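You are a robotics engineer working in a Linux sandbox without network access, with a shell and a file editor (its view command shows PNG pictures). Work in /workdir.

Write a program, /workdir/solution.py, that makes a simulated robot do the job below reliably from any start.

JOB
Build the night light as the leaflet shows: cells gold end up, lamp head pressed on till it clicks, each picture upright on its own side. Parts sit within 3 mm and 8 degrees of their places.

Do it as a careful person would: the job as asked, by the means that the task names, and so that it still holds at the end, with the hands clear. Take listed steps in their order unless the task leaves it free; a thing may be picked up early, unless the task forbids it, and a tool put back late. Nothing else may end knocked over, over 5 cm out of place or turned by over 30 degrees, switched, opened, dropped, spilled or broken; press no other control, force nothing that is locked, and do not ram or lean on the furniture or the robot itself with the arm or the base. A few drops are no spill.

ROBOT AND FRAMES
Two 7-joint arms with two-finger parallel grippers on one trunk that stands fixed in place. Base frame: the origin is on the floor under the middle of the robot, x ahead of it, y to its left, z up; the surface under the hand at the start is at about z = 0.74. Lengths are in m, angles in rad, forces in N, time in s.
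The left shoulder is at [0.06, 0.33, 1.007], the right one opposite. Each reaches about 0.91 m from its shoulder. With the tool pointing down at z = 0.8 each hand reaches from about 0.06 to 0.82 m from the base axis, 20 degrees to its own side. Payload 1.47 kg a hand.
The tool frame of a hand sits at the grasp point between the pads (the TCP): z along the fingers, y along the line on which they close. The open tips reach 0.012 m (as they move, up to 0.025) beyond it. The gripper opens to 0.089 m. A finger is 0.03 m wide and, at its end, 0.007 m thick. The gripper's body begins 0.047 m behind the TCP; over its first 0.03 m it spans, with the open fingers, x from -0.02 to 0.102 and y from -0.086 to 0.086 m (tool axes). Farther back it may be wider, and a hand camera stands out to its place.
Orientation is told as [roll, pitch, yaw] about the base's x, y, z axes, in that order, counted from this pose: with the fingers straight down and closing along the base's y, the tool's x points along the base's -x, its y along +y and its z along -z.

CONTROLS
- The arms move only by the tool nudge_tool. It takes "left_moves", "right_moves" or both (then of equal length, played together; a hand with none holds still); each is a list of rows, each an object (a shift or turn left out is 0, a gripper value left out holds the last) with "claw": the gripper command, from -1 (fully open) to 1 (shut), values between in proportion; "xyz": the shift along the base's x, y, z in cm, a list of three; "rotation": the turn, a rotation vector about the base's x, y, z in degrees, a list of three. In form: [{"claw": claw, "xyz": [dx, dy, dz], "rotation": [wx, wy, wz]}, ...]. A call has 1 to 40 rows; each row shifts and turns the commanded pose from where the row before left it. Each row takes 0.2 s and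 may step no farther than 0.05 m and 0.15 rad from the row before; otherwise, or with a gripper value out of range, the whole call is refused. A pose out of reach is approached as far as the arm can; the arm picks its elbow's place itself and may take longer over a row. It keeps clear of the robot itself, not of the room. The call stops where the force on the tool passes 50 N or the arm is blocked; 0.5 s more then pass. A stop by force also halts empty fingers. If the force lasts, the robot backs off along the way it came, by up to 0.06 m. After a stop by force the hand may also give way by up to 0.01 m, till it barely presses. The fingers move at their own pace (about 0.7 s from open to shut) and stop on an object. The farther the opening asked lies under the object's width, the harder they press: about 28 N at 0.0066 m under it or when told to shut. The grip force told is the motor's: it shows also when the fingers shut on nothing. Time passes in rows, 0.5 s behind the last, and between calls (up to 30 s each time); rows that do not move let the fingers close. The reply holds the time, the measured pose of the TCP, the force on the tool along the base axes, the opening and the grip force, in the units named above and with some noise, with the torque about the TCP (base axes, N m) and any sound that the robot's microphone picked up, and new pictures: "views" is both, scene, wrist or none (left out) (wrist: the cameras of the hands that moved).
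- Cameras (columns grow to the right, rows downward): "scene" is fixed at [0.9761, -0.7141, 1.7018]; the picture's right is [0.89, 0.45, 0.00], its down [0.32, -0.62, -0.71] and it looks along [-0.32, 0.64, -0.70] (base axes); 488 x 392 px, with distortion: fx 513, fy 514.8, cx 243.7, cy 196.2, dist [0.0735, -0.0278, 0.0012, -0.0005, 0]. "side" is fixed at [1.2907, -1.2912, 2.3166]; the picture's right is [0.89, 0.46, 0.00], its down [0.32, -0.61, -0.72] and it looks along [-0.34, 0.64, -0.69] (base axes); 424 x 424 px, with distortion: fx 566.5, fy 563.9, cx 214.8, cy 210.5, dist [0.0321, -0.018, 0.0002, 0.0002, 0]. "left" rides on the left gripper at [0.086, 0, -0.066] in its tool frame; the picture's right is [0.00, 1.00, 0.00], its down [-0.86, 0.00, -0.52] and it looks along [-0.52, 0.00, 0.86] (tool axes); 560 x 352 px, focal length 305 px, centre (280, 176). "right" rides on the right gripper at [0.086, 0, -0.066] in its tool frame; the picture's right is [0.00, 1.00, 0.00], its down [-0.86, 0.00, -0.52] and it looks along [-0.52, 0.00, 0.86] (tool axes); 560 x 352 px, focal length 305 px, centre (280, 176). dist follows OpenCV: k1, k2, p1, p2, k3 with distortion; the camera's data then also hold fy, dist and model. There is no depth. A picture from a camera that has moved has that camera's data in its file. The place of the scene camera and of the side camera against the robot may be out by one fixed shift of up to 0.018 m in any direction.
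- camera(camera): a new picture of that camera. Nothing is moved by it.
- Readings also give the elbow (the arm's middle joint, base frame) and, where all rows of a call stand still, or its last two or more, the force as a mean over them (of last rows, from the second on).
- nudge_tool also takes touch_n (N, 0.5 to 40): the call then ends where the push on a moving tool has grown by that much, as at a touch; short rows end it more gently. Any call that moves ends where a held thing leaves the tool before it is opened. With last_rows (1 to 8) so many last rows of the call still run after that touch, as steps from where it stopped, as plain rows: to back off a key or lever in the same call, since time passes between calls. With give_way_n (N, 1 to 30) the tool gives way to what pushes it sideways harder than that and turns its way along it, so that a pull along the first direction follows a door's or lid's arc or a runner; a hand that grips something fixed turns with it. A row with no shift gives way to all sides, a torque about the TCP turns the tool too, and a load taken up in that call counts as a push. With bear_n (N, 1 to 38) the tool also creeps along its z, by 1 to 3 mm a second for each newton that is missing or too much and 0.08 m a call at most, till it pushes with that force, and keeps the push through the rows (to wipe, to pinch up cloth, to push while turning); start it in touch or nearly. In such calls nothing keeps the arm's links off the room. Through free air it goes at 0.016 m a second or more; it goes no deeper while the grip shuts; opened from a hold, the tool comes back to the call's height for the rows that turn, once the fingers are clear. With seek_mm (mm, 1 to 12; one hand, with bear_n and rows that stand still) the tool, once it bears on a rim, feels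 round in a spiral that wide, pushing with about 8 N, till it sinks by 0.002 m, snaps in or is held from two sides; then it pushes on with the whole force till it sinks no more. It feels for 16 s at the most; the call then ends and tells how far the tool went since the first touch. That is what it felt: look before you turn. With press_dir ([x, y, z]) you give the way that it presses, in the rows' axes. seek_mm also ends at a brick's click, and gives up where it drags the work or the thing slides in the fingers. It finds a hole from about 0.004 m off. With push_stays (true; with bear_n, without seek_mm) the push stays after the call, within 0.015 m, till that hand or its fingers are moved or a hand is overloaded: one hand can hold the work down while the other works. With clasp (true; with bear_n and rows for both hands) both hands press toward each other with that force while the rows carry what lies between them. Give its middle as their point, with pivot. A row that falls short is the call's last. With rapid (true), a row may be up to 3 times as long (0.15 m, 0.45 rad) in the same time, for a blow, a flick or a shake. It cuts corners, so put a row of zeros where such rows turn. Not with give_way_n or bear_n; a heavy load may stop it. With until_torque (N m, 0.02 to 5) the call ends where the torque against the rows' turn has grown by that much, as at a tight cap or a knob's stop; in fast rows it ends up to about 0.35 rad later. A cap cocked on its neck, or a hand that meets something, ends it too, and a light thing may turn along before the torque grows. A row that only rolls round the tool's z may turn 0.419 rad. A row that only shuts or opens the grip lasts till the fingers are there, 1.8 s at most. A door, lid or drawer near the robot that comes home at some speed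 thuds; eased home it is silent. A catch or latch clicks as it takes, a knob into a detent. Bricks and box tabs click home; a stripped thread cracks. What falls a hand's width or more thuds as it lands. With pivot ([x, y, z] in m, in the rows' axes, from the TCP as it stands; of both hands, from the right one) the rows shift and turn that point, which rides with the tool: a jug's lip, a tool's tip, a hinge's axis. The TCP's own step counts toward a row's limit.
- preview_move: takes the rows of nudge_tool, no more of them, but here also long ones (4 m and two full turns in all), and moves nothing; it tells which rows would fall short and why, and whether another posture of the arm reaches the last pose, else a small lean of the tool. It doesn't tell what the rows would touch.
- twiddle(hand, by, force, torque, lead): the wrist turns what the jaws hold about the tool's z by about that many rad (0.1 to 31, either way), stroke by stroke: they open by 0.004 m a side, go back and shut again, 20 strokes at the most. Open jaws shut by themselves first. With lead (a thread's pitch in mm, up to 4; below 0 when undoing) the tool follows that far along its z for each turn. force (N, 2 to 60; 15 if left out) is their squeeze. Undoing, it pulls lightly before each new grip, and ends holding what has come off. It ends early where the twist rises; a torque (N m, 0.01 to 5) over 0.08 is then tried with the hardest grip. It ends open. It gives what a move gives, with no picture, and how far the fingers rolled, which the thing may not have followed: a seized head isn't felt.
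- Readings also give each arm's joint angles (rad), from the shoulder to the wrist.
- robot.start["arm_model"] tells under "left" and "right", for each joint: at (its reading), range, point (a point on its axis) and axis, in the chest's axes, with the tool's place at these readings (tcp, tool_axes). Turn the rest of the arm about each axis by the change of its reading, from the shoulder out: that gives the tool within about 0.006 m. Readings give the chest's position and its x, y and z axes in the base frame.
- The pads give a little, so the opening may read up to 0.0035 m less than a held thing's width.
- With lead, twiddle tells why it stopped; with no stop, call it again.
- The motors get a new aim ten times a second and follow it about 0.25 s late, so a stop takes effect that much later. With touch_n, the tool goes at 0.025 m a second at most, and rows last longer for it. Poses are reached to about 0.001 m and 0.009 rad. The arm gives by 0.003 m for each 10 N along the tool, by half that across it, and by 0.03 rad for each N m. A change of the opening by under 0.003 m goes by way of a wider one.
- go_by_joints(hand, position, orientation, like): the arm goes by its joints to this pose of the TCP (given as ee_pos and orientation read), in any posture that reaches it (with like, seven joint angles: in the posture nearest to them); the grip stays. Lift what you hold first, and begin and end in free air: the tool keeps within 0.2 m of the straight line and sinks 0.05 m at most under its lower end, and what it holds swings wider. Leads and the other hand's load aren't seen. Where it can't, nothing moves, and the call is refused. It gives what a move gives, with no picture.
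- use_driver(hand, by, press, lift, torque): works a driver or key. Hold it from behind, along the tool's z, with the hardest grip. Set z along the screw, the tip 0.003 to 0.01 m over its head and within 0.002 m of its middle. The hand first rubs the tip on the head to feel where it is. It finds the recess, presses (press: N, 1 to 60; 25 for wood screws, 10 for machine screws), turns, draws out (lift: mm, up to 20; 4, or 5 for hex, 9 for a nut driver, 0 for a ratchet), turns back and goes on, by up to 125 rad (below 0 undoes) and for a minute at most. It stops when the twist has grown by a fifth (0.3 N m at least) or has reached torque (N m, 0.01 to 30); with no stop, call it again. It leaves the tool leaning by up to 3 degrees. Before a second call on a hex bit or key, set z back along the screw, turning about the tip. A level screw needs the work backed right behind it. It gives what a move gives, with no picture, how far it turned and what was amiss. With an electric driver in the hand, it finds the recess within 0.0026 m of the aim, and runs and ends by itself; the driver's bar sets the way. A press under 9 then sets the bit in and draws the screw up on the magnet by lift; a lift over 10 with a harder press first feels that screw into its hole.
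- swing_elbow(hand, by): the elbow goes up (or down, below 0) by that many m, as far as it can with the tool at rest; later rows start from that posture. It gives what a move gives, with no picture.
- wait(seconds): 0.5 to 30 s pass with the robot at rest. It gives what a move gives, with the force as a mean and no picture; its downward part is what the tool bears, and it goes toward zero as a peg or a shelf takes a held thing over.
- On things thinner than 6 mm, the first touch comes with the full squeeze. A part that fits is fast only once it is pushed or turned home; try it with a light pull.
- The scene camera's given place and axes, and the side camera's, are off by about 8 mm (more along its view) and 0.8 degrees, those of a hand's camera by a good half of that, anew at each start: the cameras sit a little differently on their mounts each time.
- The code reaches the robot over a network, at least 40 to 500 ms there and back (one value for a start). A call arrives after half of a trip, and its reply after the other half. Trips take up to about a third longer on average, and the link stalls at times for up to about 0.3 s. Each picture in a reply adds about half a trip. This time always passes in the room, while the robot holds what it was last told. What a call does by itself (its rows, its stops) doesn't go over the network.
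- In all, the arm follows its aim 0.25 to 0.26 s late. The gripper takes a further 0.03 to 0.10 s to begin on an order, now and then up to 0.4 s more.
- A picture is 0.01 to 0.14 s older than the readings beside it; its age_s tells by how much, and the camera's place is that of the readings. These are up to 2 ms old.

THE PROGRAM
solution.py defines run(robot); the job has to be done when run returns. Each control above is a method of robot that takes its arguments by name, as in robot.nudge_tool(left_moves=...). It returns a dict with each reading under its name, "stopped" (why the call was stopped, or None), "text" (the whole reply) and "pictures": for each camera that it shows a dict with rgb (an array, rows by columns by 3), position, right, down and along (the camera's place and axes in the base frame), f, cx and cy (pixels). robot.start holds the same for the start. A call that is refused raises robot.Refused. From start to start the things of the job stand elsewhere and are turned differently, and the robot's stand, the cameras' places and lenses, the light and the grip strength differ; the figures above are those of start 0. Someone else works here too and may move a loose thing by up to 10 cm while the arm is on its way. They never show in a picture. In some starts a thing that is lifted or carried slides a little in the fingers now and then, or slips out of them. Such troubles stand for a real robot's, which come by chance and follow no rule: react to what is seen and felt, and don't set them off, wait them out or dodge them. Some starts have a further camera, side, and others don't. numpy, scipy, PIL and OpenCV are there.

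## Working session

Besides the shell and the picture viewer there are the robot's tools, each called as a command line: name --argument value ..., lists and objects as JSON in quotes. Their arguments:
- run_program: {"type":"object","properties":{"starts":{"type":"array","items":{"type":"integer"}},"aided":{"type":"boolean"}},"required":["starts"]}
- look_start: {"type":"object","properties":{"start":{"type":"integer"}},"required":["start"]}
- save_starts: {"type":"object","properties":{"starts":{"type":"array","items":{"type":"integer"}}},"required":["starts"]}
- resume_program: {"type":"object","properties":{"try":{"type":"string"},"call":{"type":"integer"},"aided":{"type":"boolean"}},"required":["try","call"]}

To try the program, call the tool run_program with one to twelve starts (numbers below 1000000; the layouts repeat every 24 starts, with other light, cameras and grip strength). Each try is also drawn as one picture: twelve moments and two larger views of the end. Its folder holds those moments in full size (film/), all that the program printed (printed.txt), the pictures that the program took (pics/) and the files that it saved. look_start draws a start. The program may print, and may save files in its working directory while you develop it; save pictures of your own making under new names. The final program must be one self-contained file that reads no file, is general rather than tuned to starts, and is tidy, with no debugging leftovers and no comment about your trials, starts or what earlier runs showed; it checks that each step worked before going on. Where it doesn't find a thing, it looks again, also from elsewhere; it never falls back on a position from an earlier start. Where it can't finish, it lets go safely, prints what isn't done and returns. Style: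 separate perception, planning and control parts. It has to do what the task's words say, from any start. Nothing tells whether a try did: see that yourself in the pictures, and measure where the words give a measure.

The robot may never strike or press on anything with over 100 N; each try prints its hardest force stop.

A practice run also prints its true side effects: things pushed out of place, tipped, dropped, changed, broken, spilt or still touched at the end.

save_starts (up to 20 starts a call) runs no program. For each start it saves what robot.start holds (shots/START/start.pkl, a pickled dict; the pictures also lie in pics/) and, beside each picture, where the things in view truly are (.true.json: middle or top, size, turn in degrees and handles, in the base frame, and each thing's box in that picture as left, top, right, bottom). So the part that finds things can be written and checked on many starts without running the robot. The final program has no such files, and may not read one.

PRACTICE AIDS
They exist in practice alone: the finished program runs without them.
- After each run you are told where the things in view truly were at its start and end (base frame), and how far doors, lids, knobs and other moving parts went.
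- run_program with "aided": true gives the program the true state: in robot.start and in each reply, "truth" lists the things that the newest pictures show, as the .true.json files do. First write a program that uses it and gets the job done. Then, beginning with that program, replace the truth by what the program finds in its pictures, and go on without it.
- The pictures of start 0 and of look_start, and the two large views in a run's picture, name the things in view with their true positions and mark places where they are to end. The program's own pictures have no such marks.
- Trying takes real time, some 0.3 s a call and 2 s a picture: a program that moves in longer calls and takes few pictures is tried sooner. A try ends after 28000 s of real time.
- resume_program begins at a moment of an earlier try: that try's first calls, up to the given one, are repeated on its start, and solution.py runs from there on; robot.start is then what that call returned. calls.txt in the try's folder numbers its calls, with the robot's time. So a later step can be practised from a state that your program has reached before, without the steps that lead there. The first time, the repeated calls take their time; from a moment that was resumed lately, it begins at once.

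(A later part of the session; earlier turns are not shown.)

run_program --starts '[149,150,151,152,153,154,155,156,157,158,159,160]'

```text
start 149: the program ran to its end; ended at 517 s after 285 calls; force stops 0; side effects: none; picture: runs/020_start149/film.png
truly, at the start (base frame, m): night light base middle [0.555, 0.063, 0.759], turned -62.0 degrees; battery cell middle [0.422, 0.199, 0.77], turned -43.0 degrees; battery cell middle [0.467, 0.158, 0.77], turned -43.0 degrees; grooved post middle [0.46, 0.239, 0.812], turned -43.0 degrees; grooved post middle [0.504, 0.198, 0.812], turned -43.0 degrees; grooved post middle [0.497, 0.279, 0.812], turned -133.0 degrees; grooved post middle [0.541, 0.239, 0.812], turned 47.0 degrees; cat panel middle [0.733, 0.012, 0.8], turned -46.0 degrees; moon panel middle [0.675, -0.044, 0.8], turned -46.0 degrees; cloud panel middle [0.762, 0.04, 0.8], turned -46.0 degrees; star panel middle [0.704, -0.016, 0.8], turned -46.0 degrees; top frame middle [0.331, 0.097, 0.745], turned -27.0 degrees; lantern roof middle [0.645, -0.163, 0.764], turned -153.0 degrees; lamp head middle [0.409, -0.062, 0.771], turned -22.0 degrees; post holder middle [0.482, 0.217, 0.749], turned -43.0 degrees; night light leaflet middle [0.755, 0.296, 0.873], turned -54.0 degrees
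truly, at the end (base frame, m): night light base middle [0.556, 0.063, 0.759], turned -62.0 degrees; battery cell middle [0.562, 0.058, 0.784], turned 28.0 degrees; battery cell middle [0.553, 0.073, 0.784], turned -122.0 degrees; grooved post middle [0.577, 0.129, 0.813], turned -152.0 degrees; grooved post middle [0.494, 0.085, 0.813], turned -62.0 degrees; grooved post middle [0.621, 0.046, 0.813], turned 118.0 degrees; grooved post middle [0.538, 0.002, 0.813], turned 28.0 degrees; cat panel middle [0.517, 0.044, 0.814], turned -62.0 degrees; moon panel middle [0.58, 0.025, 0.814], turned 28.0 degrees; cloud panel middle [0.599, 0.088, 0.814], turned -62.0 degrees; star panel middle [0.535, 0.107, 0.814], turned 28.0 degrees; top frame middle [0.558, 0.064, 0.875], turned -62.0 degrees; lantern roof middle [0.558, 0.066, 0.896], turned -152.0 degrees; lamp head middle [0.558, 0.065, 0.802], turned -9.0 degrees; post holder middle [0.482, 0.217, 0.749], turned -43.0 degrees
The night light is built.

start 150: the program ran to its end; ended at 498 s after 290 calls; force stops 0; side effects: none; picture: runs/020_start150/film.png
truly, at the start (base frame, m): night light base middle [0.567, 0.047, 0.759], turned -39.0 degrees; battery cell middle [0.428, 0.188, 0.77], turned -47.0 degrees; battery cell middle [0.469, 0.144, 0.77], turned -47.0 degrees; grooved post middle [0.468, 0.226, 0.812], turned -47.0 degrees; grooved post middle [0.509, 0.182, 0.812], turned -47.0 degrees; grooved post middle [0.509, 0.263, 0.812], turned -137.0 degrees; grooved post middle [0.549, 0.219, 0.812], turned 43.0 degrees; cat panel middle [0.769, -0.033, 0.8], turned -52.0 degrees; moon panel middle [0.705, -0.082, 0.8], turned -52.0 degrees; cloud panel middle [0.8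, -0.008, 0.8], turned -52.0 degrees; star panel middle [0.737, -0.057, 0.8], turned -52.0 degrees; top frame middle [0.371, 0.051, 0.745], turned -45.0 degrees; lantern roof middle [0.603, -0.195, 0.764], turned 135.0 degrees; lamp head middle [0.452, -0.115, 0.771], turned -25.0 degrees; post holder middle [0.489, 0.203, 0.749], turned -47.0 degrees; night light leaflet middle [0.755, 0.268, 0.873], turned -39.0 degrees
truly, at the end (base frame, m): night light base middle [0.567, 0.048, 0.759], turned -40.0 degrees; battery cell middle [0.561, 0.056, 0.784], turned 53.0 degrees; battery cell middle [0.574, 0.045, 0.784], turned 81.0 degrees; grooved post middle [0.562, 0.117, 0.813], turned -129.0 degrees; grooved post middle [0.502, 0.044, 0.813], turned -40.0 degrees; grooved post middle [0.635, 0.057, 0.813], turned 140.0 degrees; grooved post middle [0.575, -0.016, 0.813], turned 50.0 degrees; cat panel middle [0.538, 0.015, 0.814], turned -40.0 degrees; moon panel middle [0.605, 0.02, 0.814], turned 50.0 degrees; cloud panel middle [0.598, 0.086, 0.814], turned -39.0 degrees; star panel middle [0.533, 0.081, 0.814], turned 50.0 degrees; top frame middle [0.569, 0.048, 0.875], turned -40.0 degrees; lantern roof middle [0.569, 0.05, 0.896], turned 140.0 degrees; lamp head middle [0.568, 0.05, 0.802], turned -19.0 degrees; post holder middle [0.489, 0.203, 0.749], turned -47.0 degrees
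The night light is built.

start 151: the program ran to its end; ended at 162 s after 68 calls; force stops 0; side effects: none; picture: runs/020_start151/film.png
truly, at the start (base frame, m): night light base middle [0.538, -0.01, 0.759], turned -73.0 degrees; battery cell middle [0.588, 0.226, 0.77], turned -101.0 degrees; battery cell middle [0.576, 0.168, 0.77], turned -101.0 degrees; grooved post middle [0.642, 0.215, 0.812], turned -101.0 degrees; grooved post middle [0.63, 0.157, 0.812], turned -101.0 degrees; grooved post middle [0.695, 0.204, 0.812], turned 169.0 degrees; grooved post middle [0.684, 0.146, 0.812], turned -11.0 degrees; cat panel middle [0.639, -0.162, 0.8], turned -88.0 degrees; moon panel middle [0.559, -0.165, 0.8], turned -88.0 degrees; cloud panel middle [0.679, -0.161, 0.8], turned -88.0 degrees; star panel middle [0.599, -0.164, 0.8], turned -88.0 degrees; top frame middle [0.449, 0.192, 0.745], turned -83.0 degrees; lantern roof middle [0.452, -0.192, 0.764], turned -104.0 degrees; lamp head middle [0.399, -0.064, 0.771], turned 124.0 degrees; post holder middle [0.635, 0.185, 0.749], turned -101.0 degrees; footboard panel middle [0.663, -0.555, 0.779], turned -90.0 degrees
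truly, at the end (base frame, m): night light base middle [0.538, -0.01, 0.759], turned -73.0 degrees; battery cell middle [0.588, 0.226, 0.77], turned -101.0 degrees; battery cell middle [0.538, 0.0, 0.784], turned -118.0 degrees; grooved post middle [0.642, 0.215, 0.812], turned -101.0 degrees; grooved post middle [0.63, 0.157, 0.812], turned -101.0 degrees; grooved post middle [0.695, 0.204, 0.812], turned 169.0 degrees; grooved post middle [0.684, 0.146, 0.812], turned -11.0 degrees; cat panel middle [0.639, -0.162, 0.8], turned -88.0 degrees; moon panel middle [0.559, -0.165, 0.8], turned -88.0 degrees; cloud panel middle [0.679, -0.161, 0.8], turned -88.0 degrees; star panel middle [0.599, -0.164, 0.8], turned -88.0 degrees; top frame middle [0.449, 0.192, 0.745], turned -83.0 degrees; lantern roof middle [0.452, -0.192, 0.764], turned -104.0 degrees; lamp head middle [0.399, -0.064, 0.771], turned 124.0 degrees
Stopped: there is no free way for the left arm
Not fitted: cell, lamp, post, post, post, post, star panel, cloud panel, moon panel, cat panel, top frame, roof

start 152: the program ran to its end; ended at 517 s after 313 calls; force stops 0; side effects: none; picture: runs/020_start152/film.png
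truly, at the start (base frame, m): night light base middle [0.599, -0.018, 0.759], turned -26.0 degrees; battery cell middle [0.434, 0.146, 0.77], turned -45.0 degrees; battery cell middle [0.476, 0.104, 0.77], turned -45.0 degrees; grooved post middle [0.473, 0.185, 0.812], turned -45.0 degrees; grooved post middle [0.515, 0.143, 0.812], turned -45.0 degrees; grooved post middle [0.512, 0.224, 0.812], turned -135.0 degrees; grooved post middle [0.554, 0.181, 0.812], turned 45.0 degrees; cat panel middle [0.785, -0.114, 0.8], turned -37.0 degrees; moon panel middle [0.737, -0.178, 0.8], turned -37.0 degrees; cloud panel middle [0.809, -0.082, 0.8], turned -37.0 degrees; star panel middle [0.761, -0.146, 0.8], turned -37.0 degrees; top frame middle [0.396, 0.035, 0.745], turned -41.0 degrees; lantern roof middle [0.66, -0.263, 0.764], turned 83.0 degrees; lamp head middle [0.461, -0.12, 0.771], turned -29.0 degrees; post holder middle [0.494, 0.163, 0.749], turned -45.0 degrees; panel holder middle [0.773, -0.131, 0.755], turned -37.0 degrees
truly, at the end (base frame, m): night light base middle [0.597, -0.017, 0.759], turned -26.0 degrees; battery cell middle [0.589, -0.01, 0.784], turned -146.0 degrees; battery cell middle [0.605, -0.018, 0.784], turned 109.0 degrees; grooved post middle [0.575, 0.048, 0.813], turned -116.0 degrees; grooved post middle [0.534, -0.036, 0.813], turned -26.0 degrees; grooved post middle [0.659, 0.007, 0.813], turned 154.0 degrees; grooved post middle [0.619, -0.077, 0.813], turned 64.0 degrees; cat panel middle [0.576, -0.057, 0.814], turned -27.0 degrees; moon panel middle [0.639, -0.035, 0.814], turned 64.0 degrees; cloud panel middle [0.617, 0.028, 0.814], turned -26.0 degrees; star panel middle [0.554, 0.006, 0.814], turned 64.0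 degrees; top frame middle [0.597, -0.016, 0.876], turned -26.0 degrees; lantern roof middle [0.597, -0.015, 0.896], turned 64.0 degrees; lamp head middle [0.597, -0.015, 0.802], turned -9.0 degrees
The night light is built.

start 153: the program ran to its end; ended at 645 s after 323 calls; force stops 0; side effects: none; picture: runs/020_start153/film.png
truly, at the start (base frame, m): night light base middle [0.599, 0.038, 0.759], turned -38.0 degrees; battery cell middle [0.424, 0.177, 0.77], turned -59.0 degrees; battery cell middle [0.455, 0.126, 0.77], turned -59.0 degrees; grooved post middle [0.471, 0.205, 0.812], turned -59.0 degrees; grooved post middle [0.502, 0.154, 0.812], turned -59.0 degrees; grooved post middle [0.519, 0.233, 0.812], turned -149.0 degrees; grooved post middle [0.549, 0.182, 0.812], turned 31.0 degrees; cat panel middle [0.749, -0.025, 0.8], turned -44.0 degrees; moon panel middle [0.693, -0.083, 0.8], turned -44.0 degrees; cloud panel middle [0.777, 0.003, 0.8], turned -44.0 degrees; star panel middle [0.721, -0.054, 0.8], turned -44.0 degrees; top frame middle [0.41, 0.004, 0.745], turned -38.0 degrees; lantern roof middle [0.557, -0.153, 0.764], turned -80.0 degrees; lamp head middle [0.744, -0.192, 0.771], turned -160.0 degrees; post holder middle [0.486, 0.178, 0.749], turned -59.0 degrees
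truly, at the end (base frame, m): night light base middle [0.597, 0.037, 0.759], turned -38.0 degrees; battery cell middle [0.592, 0.046, 0.784], turned 82.0 degrees; battery cell middle [0.605, 0.035, 0.784], turned 83.0 degrees; grooved post middle [0.59, 0.106, 0.813], turned -129.0 degrees; grooved post middle [0.532, 0.032, 0.813], turned -37.0 degrees; grooved post middle [0.664, 0.048, 0.813], turned 142.0 degrees; grooved post middle [0.606, -0.026, 0.813], turned 52.0 degrees; cat panel middle [0.57, 0.003, 0.814], turned -38.0 degrees; moon panel middle [0.636, 0.01, 0.814], turned 52.0 degrees; cloud panel middle [0.626, 0.077, 0.814], turned -38.0 degrees; star panel middle [0.561, 0.068, 0.814], turned 53.0 degrees; top frame middle [0.598, 0.039, 0.875], turned -38.0 degrees; lantern roof middle [0.598, 0.04, 0.896], turned -38.0 degrees; lamp head middle [0.598, 0.04, 0.802], turned -104.0 degrees
The night light is built.

start 154: the program ran to its end; ended at 534 s after 322 calls; force stops 0; side effects: none; picture: runs/020_start154/film.png
truly, at the start (base frame, m): night light base middle [0.502, 0.071, 0.759], turned -21.0 degrees; battery cell middle [0.388, 0.242, 0.77], turned -50.0 degrees; battery cell middle [0.427, 0.196, 0.77], turned -50.0 degrees; grooved post middle [0.43, 0.277, 0.812], turned -50.0 degrees; grooved post middle [0.469, 0.231, 0.812], turned -50.0 degrees; grooved post middle [0.472, 0.313, 0.812], turned -140.0 degrees; grooved post middle [0.511, 0.267, 0.812], turned 40.0 degrees; cat panel middle [0.693, 0.016, 0.8], turned -53.0 degrees; moon panel middle [0.629, -0.032, 0.8], turned -53.0 degrees; cloud panel middle [0.725, 0.04, 0.8], turned -53.0 degrees; star panel middle [0.661, -0.008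, 0.8], turned -53.0 degrees; top frame middle [0.305, 0.116, 0.745], turned -58.0 degrees; lantern roof middle [0.663, -0.224, 0.764], turned -53.0 degrees; lamp head middle [0.376, 0.001, 0.771], turned 80.0 degrees; post holder middle [0.449, 0.253, 0.749], turned -50.0 degrees; night light leaflet middle [0.724, 0.296, 0.873], turned -45.0 degrees
truly, at the end (base frame, m): night light base middle [0.502, 0.071, 0.759], turned -21.0 degrees; battery cell middle [0.511, 0.072, 0.784], turned 144.0 degrees; battery cell middle [0.495, 0.077, 0.784], turned -81.0 degrees; grooved post middle [0.475, 0.135, 0.813], turned -111.0 degrees; grooved post middle [0.441, 0.048, 0.813], turned -21.0 degrees; grooved post middle [0.564, 0.101, 0.813], turned 159.0 degrees; grooved post middle [0.529, 0.013, 0.813], turned 68.0 degrees; cat panel middle [0.485, 0.031, 0.814], turned -21.0 degrees; moon panel middle [0.547, 0.057, 0.814], turned -111.0 degrees; cloud panel middle [0.519, 0.118, 0.814], turned -21.0 degrees; star panel middle [0.458, 0.091, 0.814], turned 69.0 degrees; top frame middle [0.503, 0.073, 0.875], turned -22.0 degrees; lantern roof middle [0.503, 0.073, 0.896], turned -22.0 degrees; lamp head middle [0.502, 0.074, 0.802], turned 74.0 degrees; post holder middle [0.449, 0.253, 0.749], turned -50.0 degrees
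The night light is built.

start 155: the program ran to its end; ended at 490 s after 279 calls; force stops 0; side effects: none; picture: runs/020_start155/film.png
truly, at the start (base frame, m): night light base middle [0.593, -0.008, 0.759], turned -90.0 degrees; battery cell middle [0.637, 0.181, 0.77], turned -81.0 degrees; battery cell middle [0.646, 0.122, 0.77], turned -81.0 degrees; grooved post middle [0.691, 0.19, 0.812], turned -81.0 degrees; grooved post middle [0.701, 0.131, 0.812], turned -81.0 degrees; grooved post middle [0.745, 0.199, 0.812], turned -171.0 degrees; grooved post middle [0.755, 0.139, 0.812], turned 9.0 degrees; cat panel middle [0.707, -0.206, 0.8], turned -87.0 degrees; moon panel middle [0.627, -0.21, 0.8], turned -87.0 degrees; cloud panel middle [0.747, -0.204, 0.8], turned -87.0 degrees; star panel middle [0.667, -0.208, 0.8], turned -87.0 degrees; top frame middle [0.526, 0.139, 0.745], turned -95.0 degrees; lantern roof middle [0.49, -0.206, 0.764], turned -104.0 degrees; lamp head middle [0.467, -0.081, 0.771], turned -108.0 degrees; panel holder middle [0.686, -0.208, 0.755], turned -87.0 degrees
truly, at the end (base frame, m): night light base middle [0.593, -0.009, 0.759], turned -90.0 degrees; battery cell middle [0.596, 0.0, 0.784], turned 150.0 degrees; battery cell middle [0.596, -0.016, 0.784], turned 15.0 degrees; grooved post middle [0.549, 0.039, 0.813], turned -89.0 degrees; grooved post middle [0.643, 0.04, 0.813], turned -180.0 degrees; grooved post middle [0.644, -0.054, 0.813], turned 90.0 degrees; grooved post middle [0.549, -0.055, 0.813], turned 0.0 degrees; cat panel middle [0.549, -0.009, 0.814], turned -90.0 degrees; moon panel middle [0.597, -0.055, 0.814], turned -179.0 degrees; cloud panel middle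 [0.643, -0.007, 0.814], turned -89.0 degrees; star panel middle [0.596, 0.039, 0.814], turned -180.0 degrees; top frame middle [0.595, -0.007, 0.875], turned -179.0 degrees; lantern roof middle [0.596, -0.007, 0.896], turned -90.0 degrees; lamp head middle [0.596, -0.008, 0.802], turned -93.0 degrees
The night light is built.

start 156: the program ran to its end; ended at 605 s after 278 calls; force stops 0; side effects: none; picture: runs/020_start156/film.png
truly, at the start (base frame, m): night light base middle [0.548, 0.025, 0.759], turned -92.0 degrees; battery cell middle [0.586, 0.214, 0.77], turned -97.0 degrees; battery cell middle [0.579, 0.154, 0.77], turned -97.0 degrees; grooved post middle [0.641, 0.207, 0.812], turned -97.0 degrees; grooved post middle [0.634, 0.148, 0.812], turned -97.0 degrees; grooved post middle [0.695, 0.201, 0.812], turned 173.0 degrees; grooved post middle [0.689, 0.141, 0.812], turned -7.0 degrees; cat panel middle [0.665, -0.175, 0.8], turned -106.0 degrees; moon panel middle [0.588, -0.153, 0.8], turned -106.0 degrees; cloud panel middle [0.703, -0.187, 0.8], turned -106.0 degrees; star panel middle [0.626, -0.164, 0.8], turned -106.0 degrees; top frame middle [0.45, 0.188, 0.745], turned -103.0 degrees; lantern roof middle [0.457, -0.225, 0.764], turned 43.0 degrees; lamp head middle [0.404, -0.104, 0.771], turned -14.0 degrees; panel holder middle [0.644, -0.17, 0.755], turned -106.0 degrees
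truly, at the end (base frame, m): night light base middle [0.548, 0.025, 0.759], turned -92.0 degrees; battery cell middle [0.551, 0.034, 0.784], turned 103.0 degrees; battery cell middle [0.55, 0.017, 0.784], turned 30.0 degrees; grooved post middle [0.505, 0.074, 0.813], turned -92.0 degrees; grooved post middle [0.599, 0.071, 0.813], turned 178.0 degrees; grooved post middle [0.596, -0.023, 0.813], turned 87.0 degrees; grooved post middle [0.502, -0.02, 0.813], turned -2.0 degrees; cat panel middle [0.503, 0.027, 0.814], turned -93.0 degrees; moon panel middle [0.549, -0.022, 0.814], turned 178.0 degrees; cloud panel middle [0.598, 0.024, 0.814], turned -92.0 degrees; star panel middle [0.552, 0.073, 0.814], turned 178.0 degrees; top frame middle [0.55, 0.027, 0.875], turned 178.0 degrees; lantern roof middle [0.55, 0.027, 0.896], turned 88.0 degrees; lamp head middle [0.55, 0.026, 0.802], turned -1.0 degrees
The night light is built.

start 157: the program ran to its end; ended at 574 s after 292 calls; force stops 0; side effects: none; picture: runs/020_start157/film.png
truly, at the start (base frame, m): night light base middle [0.483, 0.454, 0.759], turned 7.0 degrees; battery cell middle [0.296, 0.427, 0.77], turned -1.0 degrees; battery cell middle [0.356, 0.426, 0.77], turned -1.0 degrees; grooved post middle [0.297, 0.482, 0.812], turned -1.0 degrees; grooved post middle [0.357, 0.481, 0.812], turned -1.0 degrees; grooved post middle [0.298, 0.537, 0.812], turned -91.0 degrees; grooved post middle [0.358, 0.536, 0.812], turned 89.0 degrees; cat panel middle [0.667, 0.508, 0.8], turned -2.0 degrees; moon panel middle [0.665, 0.428, 0.8], turned -2.0 degrees; cloud panel middle [0.669, 0.548, 0.8], turned -2.0 degrees; star panel middle [0.666, 0.468, 0.8],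 turned -2.0 degrees; top frame middle [0.353, 0.289, 0.745], turned -160.0 degrees; lantern roof middle [0.717, 0.333, 0.764], turned 37.0 degrees; lamp head middle [0.517, 0.306, 0.771], turned -120.0 degrees; night light leaflet middle [0.481, 0.746, 0.873], turned -14.0 degrees; post holder middle [0.328, 0.48, 0.749], turned -1.0 degrees
truly, at the end (base frame, m): night light base middle [0.523, 0.521, 0.759], turned 9.0 degrees; battery cell middle [0.531, 0.525, 0.784], turned -171.0 degrees; battery cell middle [0.514, 0.522, 0.784], turned -52.0 degrees; grooved post middle [0.482, 0.47, 0.813], turned 9.0 degrees; grooved post middle [0.468, 0.563, 0.813], turned -81.0 degrees; grooved post middle [0.561, 0.578, 0.813], turned -171.0 degrees; grooved post middle [0.576, 0.485, 0.813], turned 99.0 degrees; cat panel middle [0.53, 0.478, 0.814], turned 9.0 degrees; moon panel middle [0.568, 0.531, 0.814], turned 99.0 degrees; cloud panel middle [0.515, 0.571, 0.814], turned 9.0 degrees; star panel middle [0.475, 0.517, 0.814], turned 98.0 degrees; top frame middle [0.522, 0.523, 0.875], turned -81.0 degrees; lantern roof middle [0.523, 0.524, 0.896], turned 99.0 degrees; lamp head middle [0.522, 0.524, 0.802], turned -96.0 degrees; post holder middle [0.328, 0.48, 0.749], turned -1.0 degrees; night light leaflet middle [0.481, 0.746, 0.873], turned -14.0 degrees
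The night light is built.

start 158: the program ran to its end; ended at 539 s after 285 calls; force stops 0; side effects: none; picture: runs/020_start158/film.png
truly, at the start (base frame, m): night light base middle [0.61, 0.073, 0.759], turned -47.0 degrees; battery cell middle [0.457, 0.203, 0.77], turned -43.0 degrees; battery cell middle [0.502, 0.162, 0.77], turned -43.0 degrees; grooved post middle [0.495, 0.243, 0.812], turned -43.0 degrees; grooved post middle [0.539, 0.203, 0.812], turned -43.0 degrees; grooved post middle [0.532, 0.284, 0.812], turned -133.0 degrees; grooved post middle [0.576, 0.243, 0.812], turned 47.0 degrees; cat panel middle [0.771, -0.027, 0.8], turned -56.0 degrees; moon panel middle [0.705, -0.072, 0.8], turned -56.0 degrees; cloud panel middle [0.804, -0.005, 0.8], turned -56.0 degrees; star panel middle [0.738, -0.05, 0.8], turned -56.0 degrees; top frame middle [0.375, 0.099, 0.745], turned -36.0 degrees; lantern roof middle [0.693, -0.208, 0.764], turned 123.0 degrees; lamp head middle [0.561, -0.108, 0.771], turned -41.0 degrees; post holder middle [0.517, 0.222, 0.749], turned -43.0 degrees; panel holder middle [0.754, -0.04, 0.755], turned -56.0 degrees
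truly, at the end (base frame, m): night light base middle [0.61, 0.072, 0.759], turned -47.0 degrees; battery cell middle [0.606, 0.081, 0.784], turned 58.0 degrees; battery cell middle [0.617, 0.069, 0.784], turned 74.0 degrees; grooved post middle [0.613, 0.142, 0.813], turned -137.0 degrees; grooved post middle [0.545, 0.077, 0.813], turned -46.0 degrees; grooved post middle [0.678, 0.074, 0.813], turned 133.0 degrees; grooved post middle [0.609, 0.009, 0.813], turned 43.0 degrees; cat panel middle [0.577, 0.044, 0.814], turned -46.0 degrees; moon panel middle [0.644, 0.041, 0.814], turned 43.0 degrees; cloud panel middle [0.645, 0.108, 0.814], turned -46.0 degrees; star panel middle [0.579, 0.109, 0.814], turned 44.0 degrees; top frame middle [0.611, 0.074, 0.876], turned -46.0 degrees; lantern roof middle [0.612, 0.076, 0.896], turned 134.0 degrees; lamp head middle [0.612, 0.075, 0.802], turned -28.0 degrees; post holder middle [0.517, 0.222, 0.749], turned -43.0 degrees
The night light is built.

start 159: the program ran to its end; ended at 638 s after 298 calls; force stops 0; side effects: none; picture: runs/020_start159/film.png
truly, at the start (base frame, m): night light base middle [0.635, -0.067, 0.759], turned 95.0 degrees; battery cell middle [0.51, 0.086, 0.77], turned -33.0 degrees; battery cell middle [0.561, 0.054, 0.77], turned -33.0 degrees; grooved post middle [0.54, 0.132, 0.812], turned -33.0 degrees; grooved post middle [0.59, 0.1, 0.812], turned -33.0 degrees; grooved post middle [0.57, 0.179, 0.812], turned -123.0 degrees; grooved post middle [0.62, 0.146, 0.812], turned 57.0 degrees; cat panel middle [0.801, -0.128, 0.8], turned -47.0 degrees; moon panel middle [0.742, -0.183, 0.8], turned -47.0 degrees; cloud panel middle [0.83, -0.101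, 0.8], turned -47.0 degrees; star panel middle [0.771, -0.156, 0.8], turned -47.0 degrees; top frame middle [0.438, -0.02, 0.745], turned 47.0 degrees; lantern roof middle [0.728, -0.322, 0.764], turned 64.0 degrees; lamp head middle [0.534, -0.159, 0.771], turned 42.0 degrees; post holder middle [0.565, 0.115, 0.749], turned -33.0 degrees
truly, at the end (base frame, m): night light base middle [0.635, -0.067, 0.759], turned 95.0 degrees; battery cell middle [0.634, -0.077, 0.784], turned -55.0 degrees; battery cell middle [0.632, -0.06, 0.784], turned -145.0 degrees; grooved post middle [0.581, -0.025, 0.813], turned -85.0 degrees; grooved post middle [0.683, -0.111, 0.813], turned 95.0 degrees; grooved post middle [0.675, -0.017, 0.813], turned -176.0 degrees; grooved post middle [0.59, -0.119, 0.813], turned 6.0 degrees; cat panel middle [0.679, -0.064, 0.814], turned -85.0 degrees; moon panel middle [0.628, -0.022, 0.814], turned 5.0 degrees; cloud panel middle [0.586, -0.073, 0.814], turned -85.0 degrees; star panel middle [0.636, -0.115, 0.814], turned 5.0 degrees; top frame middle [0.634, -0.069, 0.875], turned 5.0 degrees; lantern roof middle [0.633, -0.069, 0.896], turned 95.0 degrees; lamp head middle [0.633, -0.068, 0.802], turned 47.0 degrees
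The night light is built.

start 160: the program ran to its end; ended at 563 s after 337 calls; force stops 0; side effects: none; picture: runs/020_start160/film.png
truly, at the start (base frame, m): night light base middle [0.568, -0.025, 0.759], turned -41.0 degrees; battery cell middle [0.459, 0.165, 0.77], turned -51.0 degrees; battery cell middle [0.497, 0.118, 0.77], turned -51.0 degrees; grooved post middle [0.502, 0.2, 0.812], turned -51.0 degrees; grooved post middle [0.54, 0.153, 0.812], turned -51.0 degrees; grooved post middle [0.545, 0.234, 0.812], turned -141.0 degrees; grooved post middle [0.583, 0.188, 0.812], turned 39.0 degrees; cat panel middle [0.766, -0.072, 0.8], turned -39.0 degrees; moon panel middle [0.716, -0.134, 0.8], turned -39.0 degrees; cloud panel middle [0.791, -0.041, 0.8], turned -39.0 degrees; star panel middle [0.741, -0.103, 0.8], turned -39.0 degrees; top frame middle [0.388, 0.014, 0.745], turned -45.0 degrees; lantern roof middle [0.654, -0.241, 0.764], turned -61.0 degrees; lamp head middle [0.517, -0.162, 0.771], turned 21.0 degrees; post holder middle [0.521, 0.175, 0.749], turned -51.0 degrees; panel holder middle [0.754, -0.089, 0.755], turned -39.0 degrees
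truly, at the end (base frame, m): night light base middle [0.568, -0.026, 0.759], turned -41.0 degrees; battery cell middle [0.563, -0.017, 0.784], turned 49.0 degrees; battery cell middle [0.576, -0.029, 0.784], turned 79.0 degrees; grooved post middle [0.565, 0.043, 0.813], turned -131.0 degrees; grooved post middle [0.502, -0.028, 0.813], turned -42.0 degrees; grooved post middle [0.635, -0.019, 0.813], turned 138.0 degrees; grooved post middle [0.573, -0.089, 0.813], turned 49.0 degrees; cat panel middle [0.538, -0.059, 0.814], turned -41.0 degrees; moon panel middle [0.604, -0.054, 0.814], turned 49.0 degrees; cloud panel middle [0.6, 0.012, 0.814], turned -41.0 degrees; star panel middle [0.534, 0.008, 0.814], turned 49.0 degrees; top frame middle [0.569, -0.025, 0.875], turned -41.0 degrees; lantern roof middle [0.568, -0.024, 0.896], turned -41.0 degrees; lamp head middle [0.569, -0.023, 0.802], turned 43.0 degrees
The night light is built.
```

View /workdir/runs/020_start151/film.png

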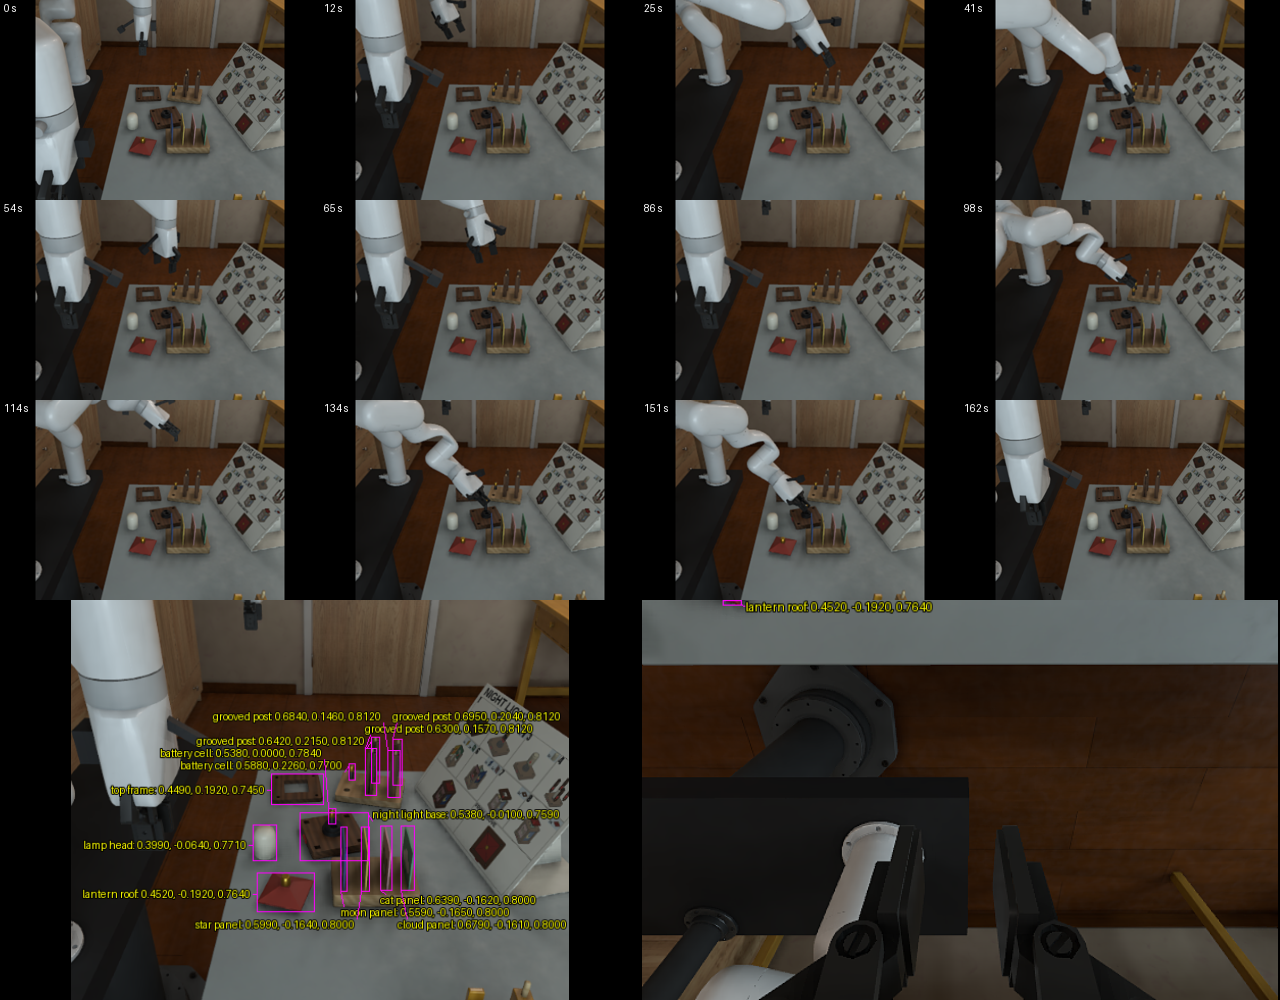

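```bash
cd /workdir; ls runs/020_start151 runs/020_start151/pics | head -80; cat runs/020_start151/printed.txt; cut -c1-220 runs/020_start151/calls.txt | tail -30
```

```text
runs/020_start151:
calls.txt
film
film.png
pics
printed.txt
solution.py

runs/020_start151/pics:
000_left.json
000_left.png
000_right.json
000_right.png
000_scene.json
000_scene.png
000_side.json
000_side.png
006_left.json
006_left.png
009_left.json
009_left.png
013_right.json
013_right.png
016_right.json
016_right.png
019_right.json
019_right.png
023_right.json
023_right.png
027_right.json
027_right.png
032_left.json
032_left.png
036_left.json
036_left.png
041_left.json
041_left.png
044_left.json
044_left.png
048_right.json
048_right.png
052_right.json
052_right.png
063_right.json
063_right.png
069_right.json
069_right.png
074_right.json
074_right.png
080_right.json
080_right.png
082_right.json
082_right.png
086_right.json
086_right.png
Stopped: there is no free way for the left arm
Not fitted: cell, lamp, post, post, post, post, star panel, cloud panel, moon panel, cat panel, top frame, roof
39 98.3 s nudge_tool
40 99.7 s nudge_tool
41 100.8 s nudge_tool
42 101.9 s nudge_tool
43 103.1 s nudge_tool
44 105.8 s nudge_tool
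45 106.9 s nudge_tool
46 108.3 s nudge_tool
47 110.2 s nudge_tool
48 111.3 s nudge_tool
49 114.2 s nudge_tool
50 116.0 s go_by_joints
51 126.6 s nudge_tool
52 127.8 s nudge_tool
53 129.3 s nudge_tool
54 132.8 s nudge_tool
55 134.1 s nudge_tool
56 135.3 s nudge_tool
57 136.7 s nudge_tool
58 137.8 s nudge_tool
59 141.0 s nudge_tool
60 142.6 s nudge_tool
61 143.7 s nudge_tool
62 149.4 s nudge_tool
63 150.5 s nudge_tool
64 152.1 s nudge_tool
65 154.2 s nudge_tool
66 155.4 s nudge_tool
67 157.2 s nudge_tool
68 161.3 s go_by_joints
```

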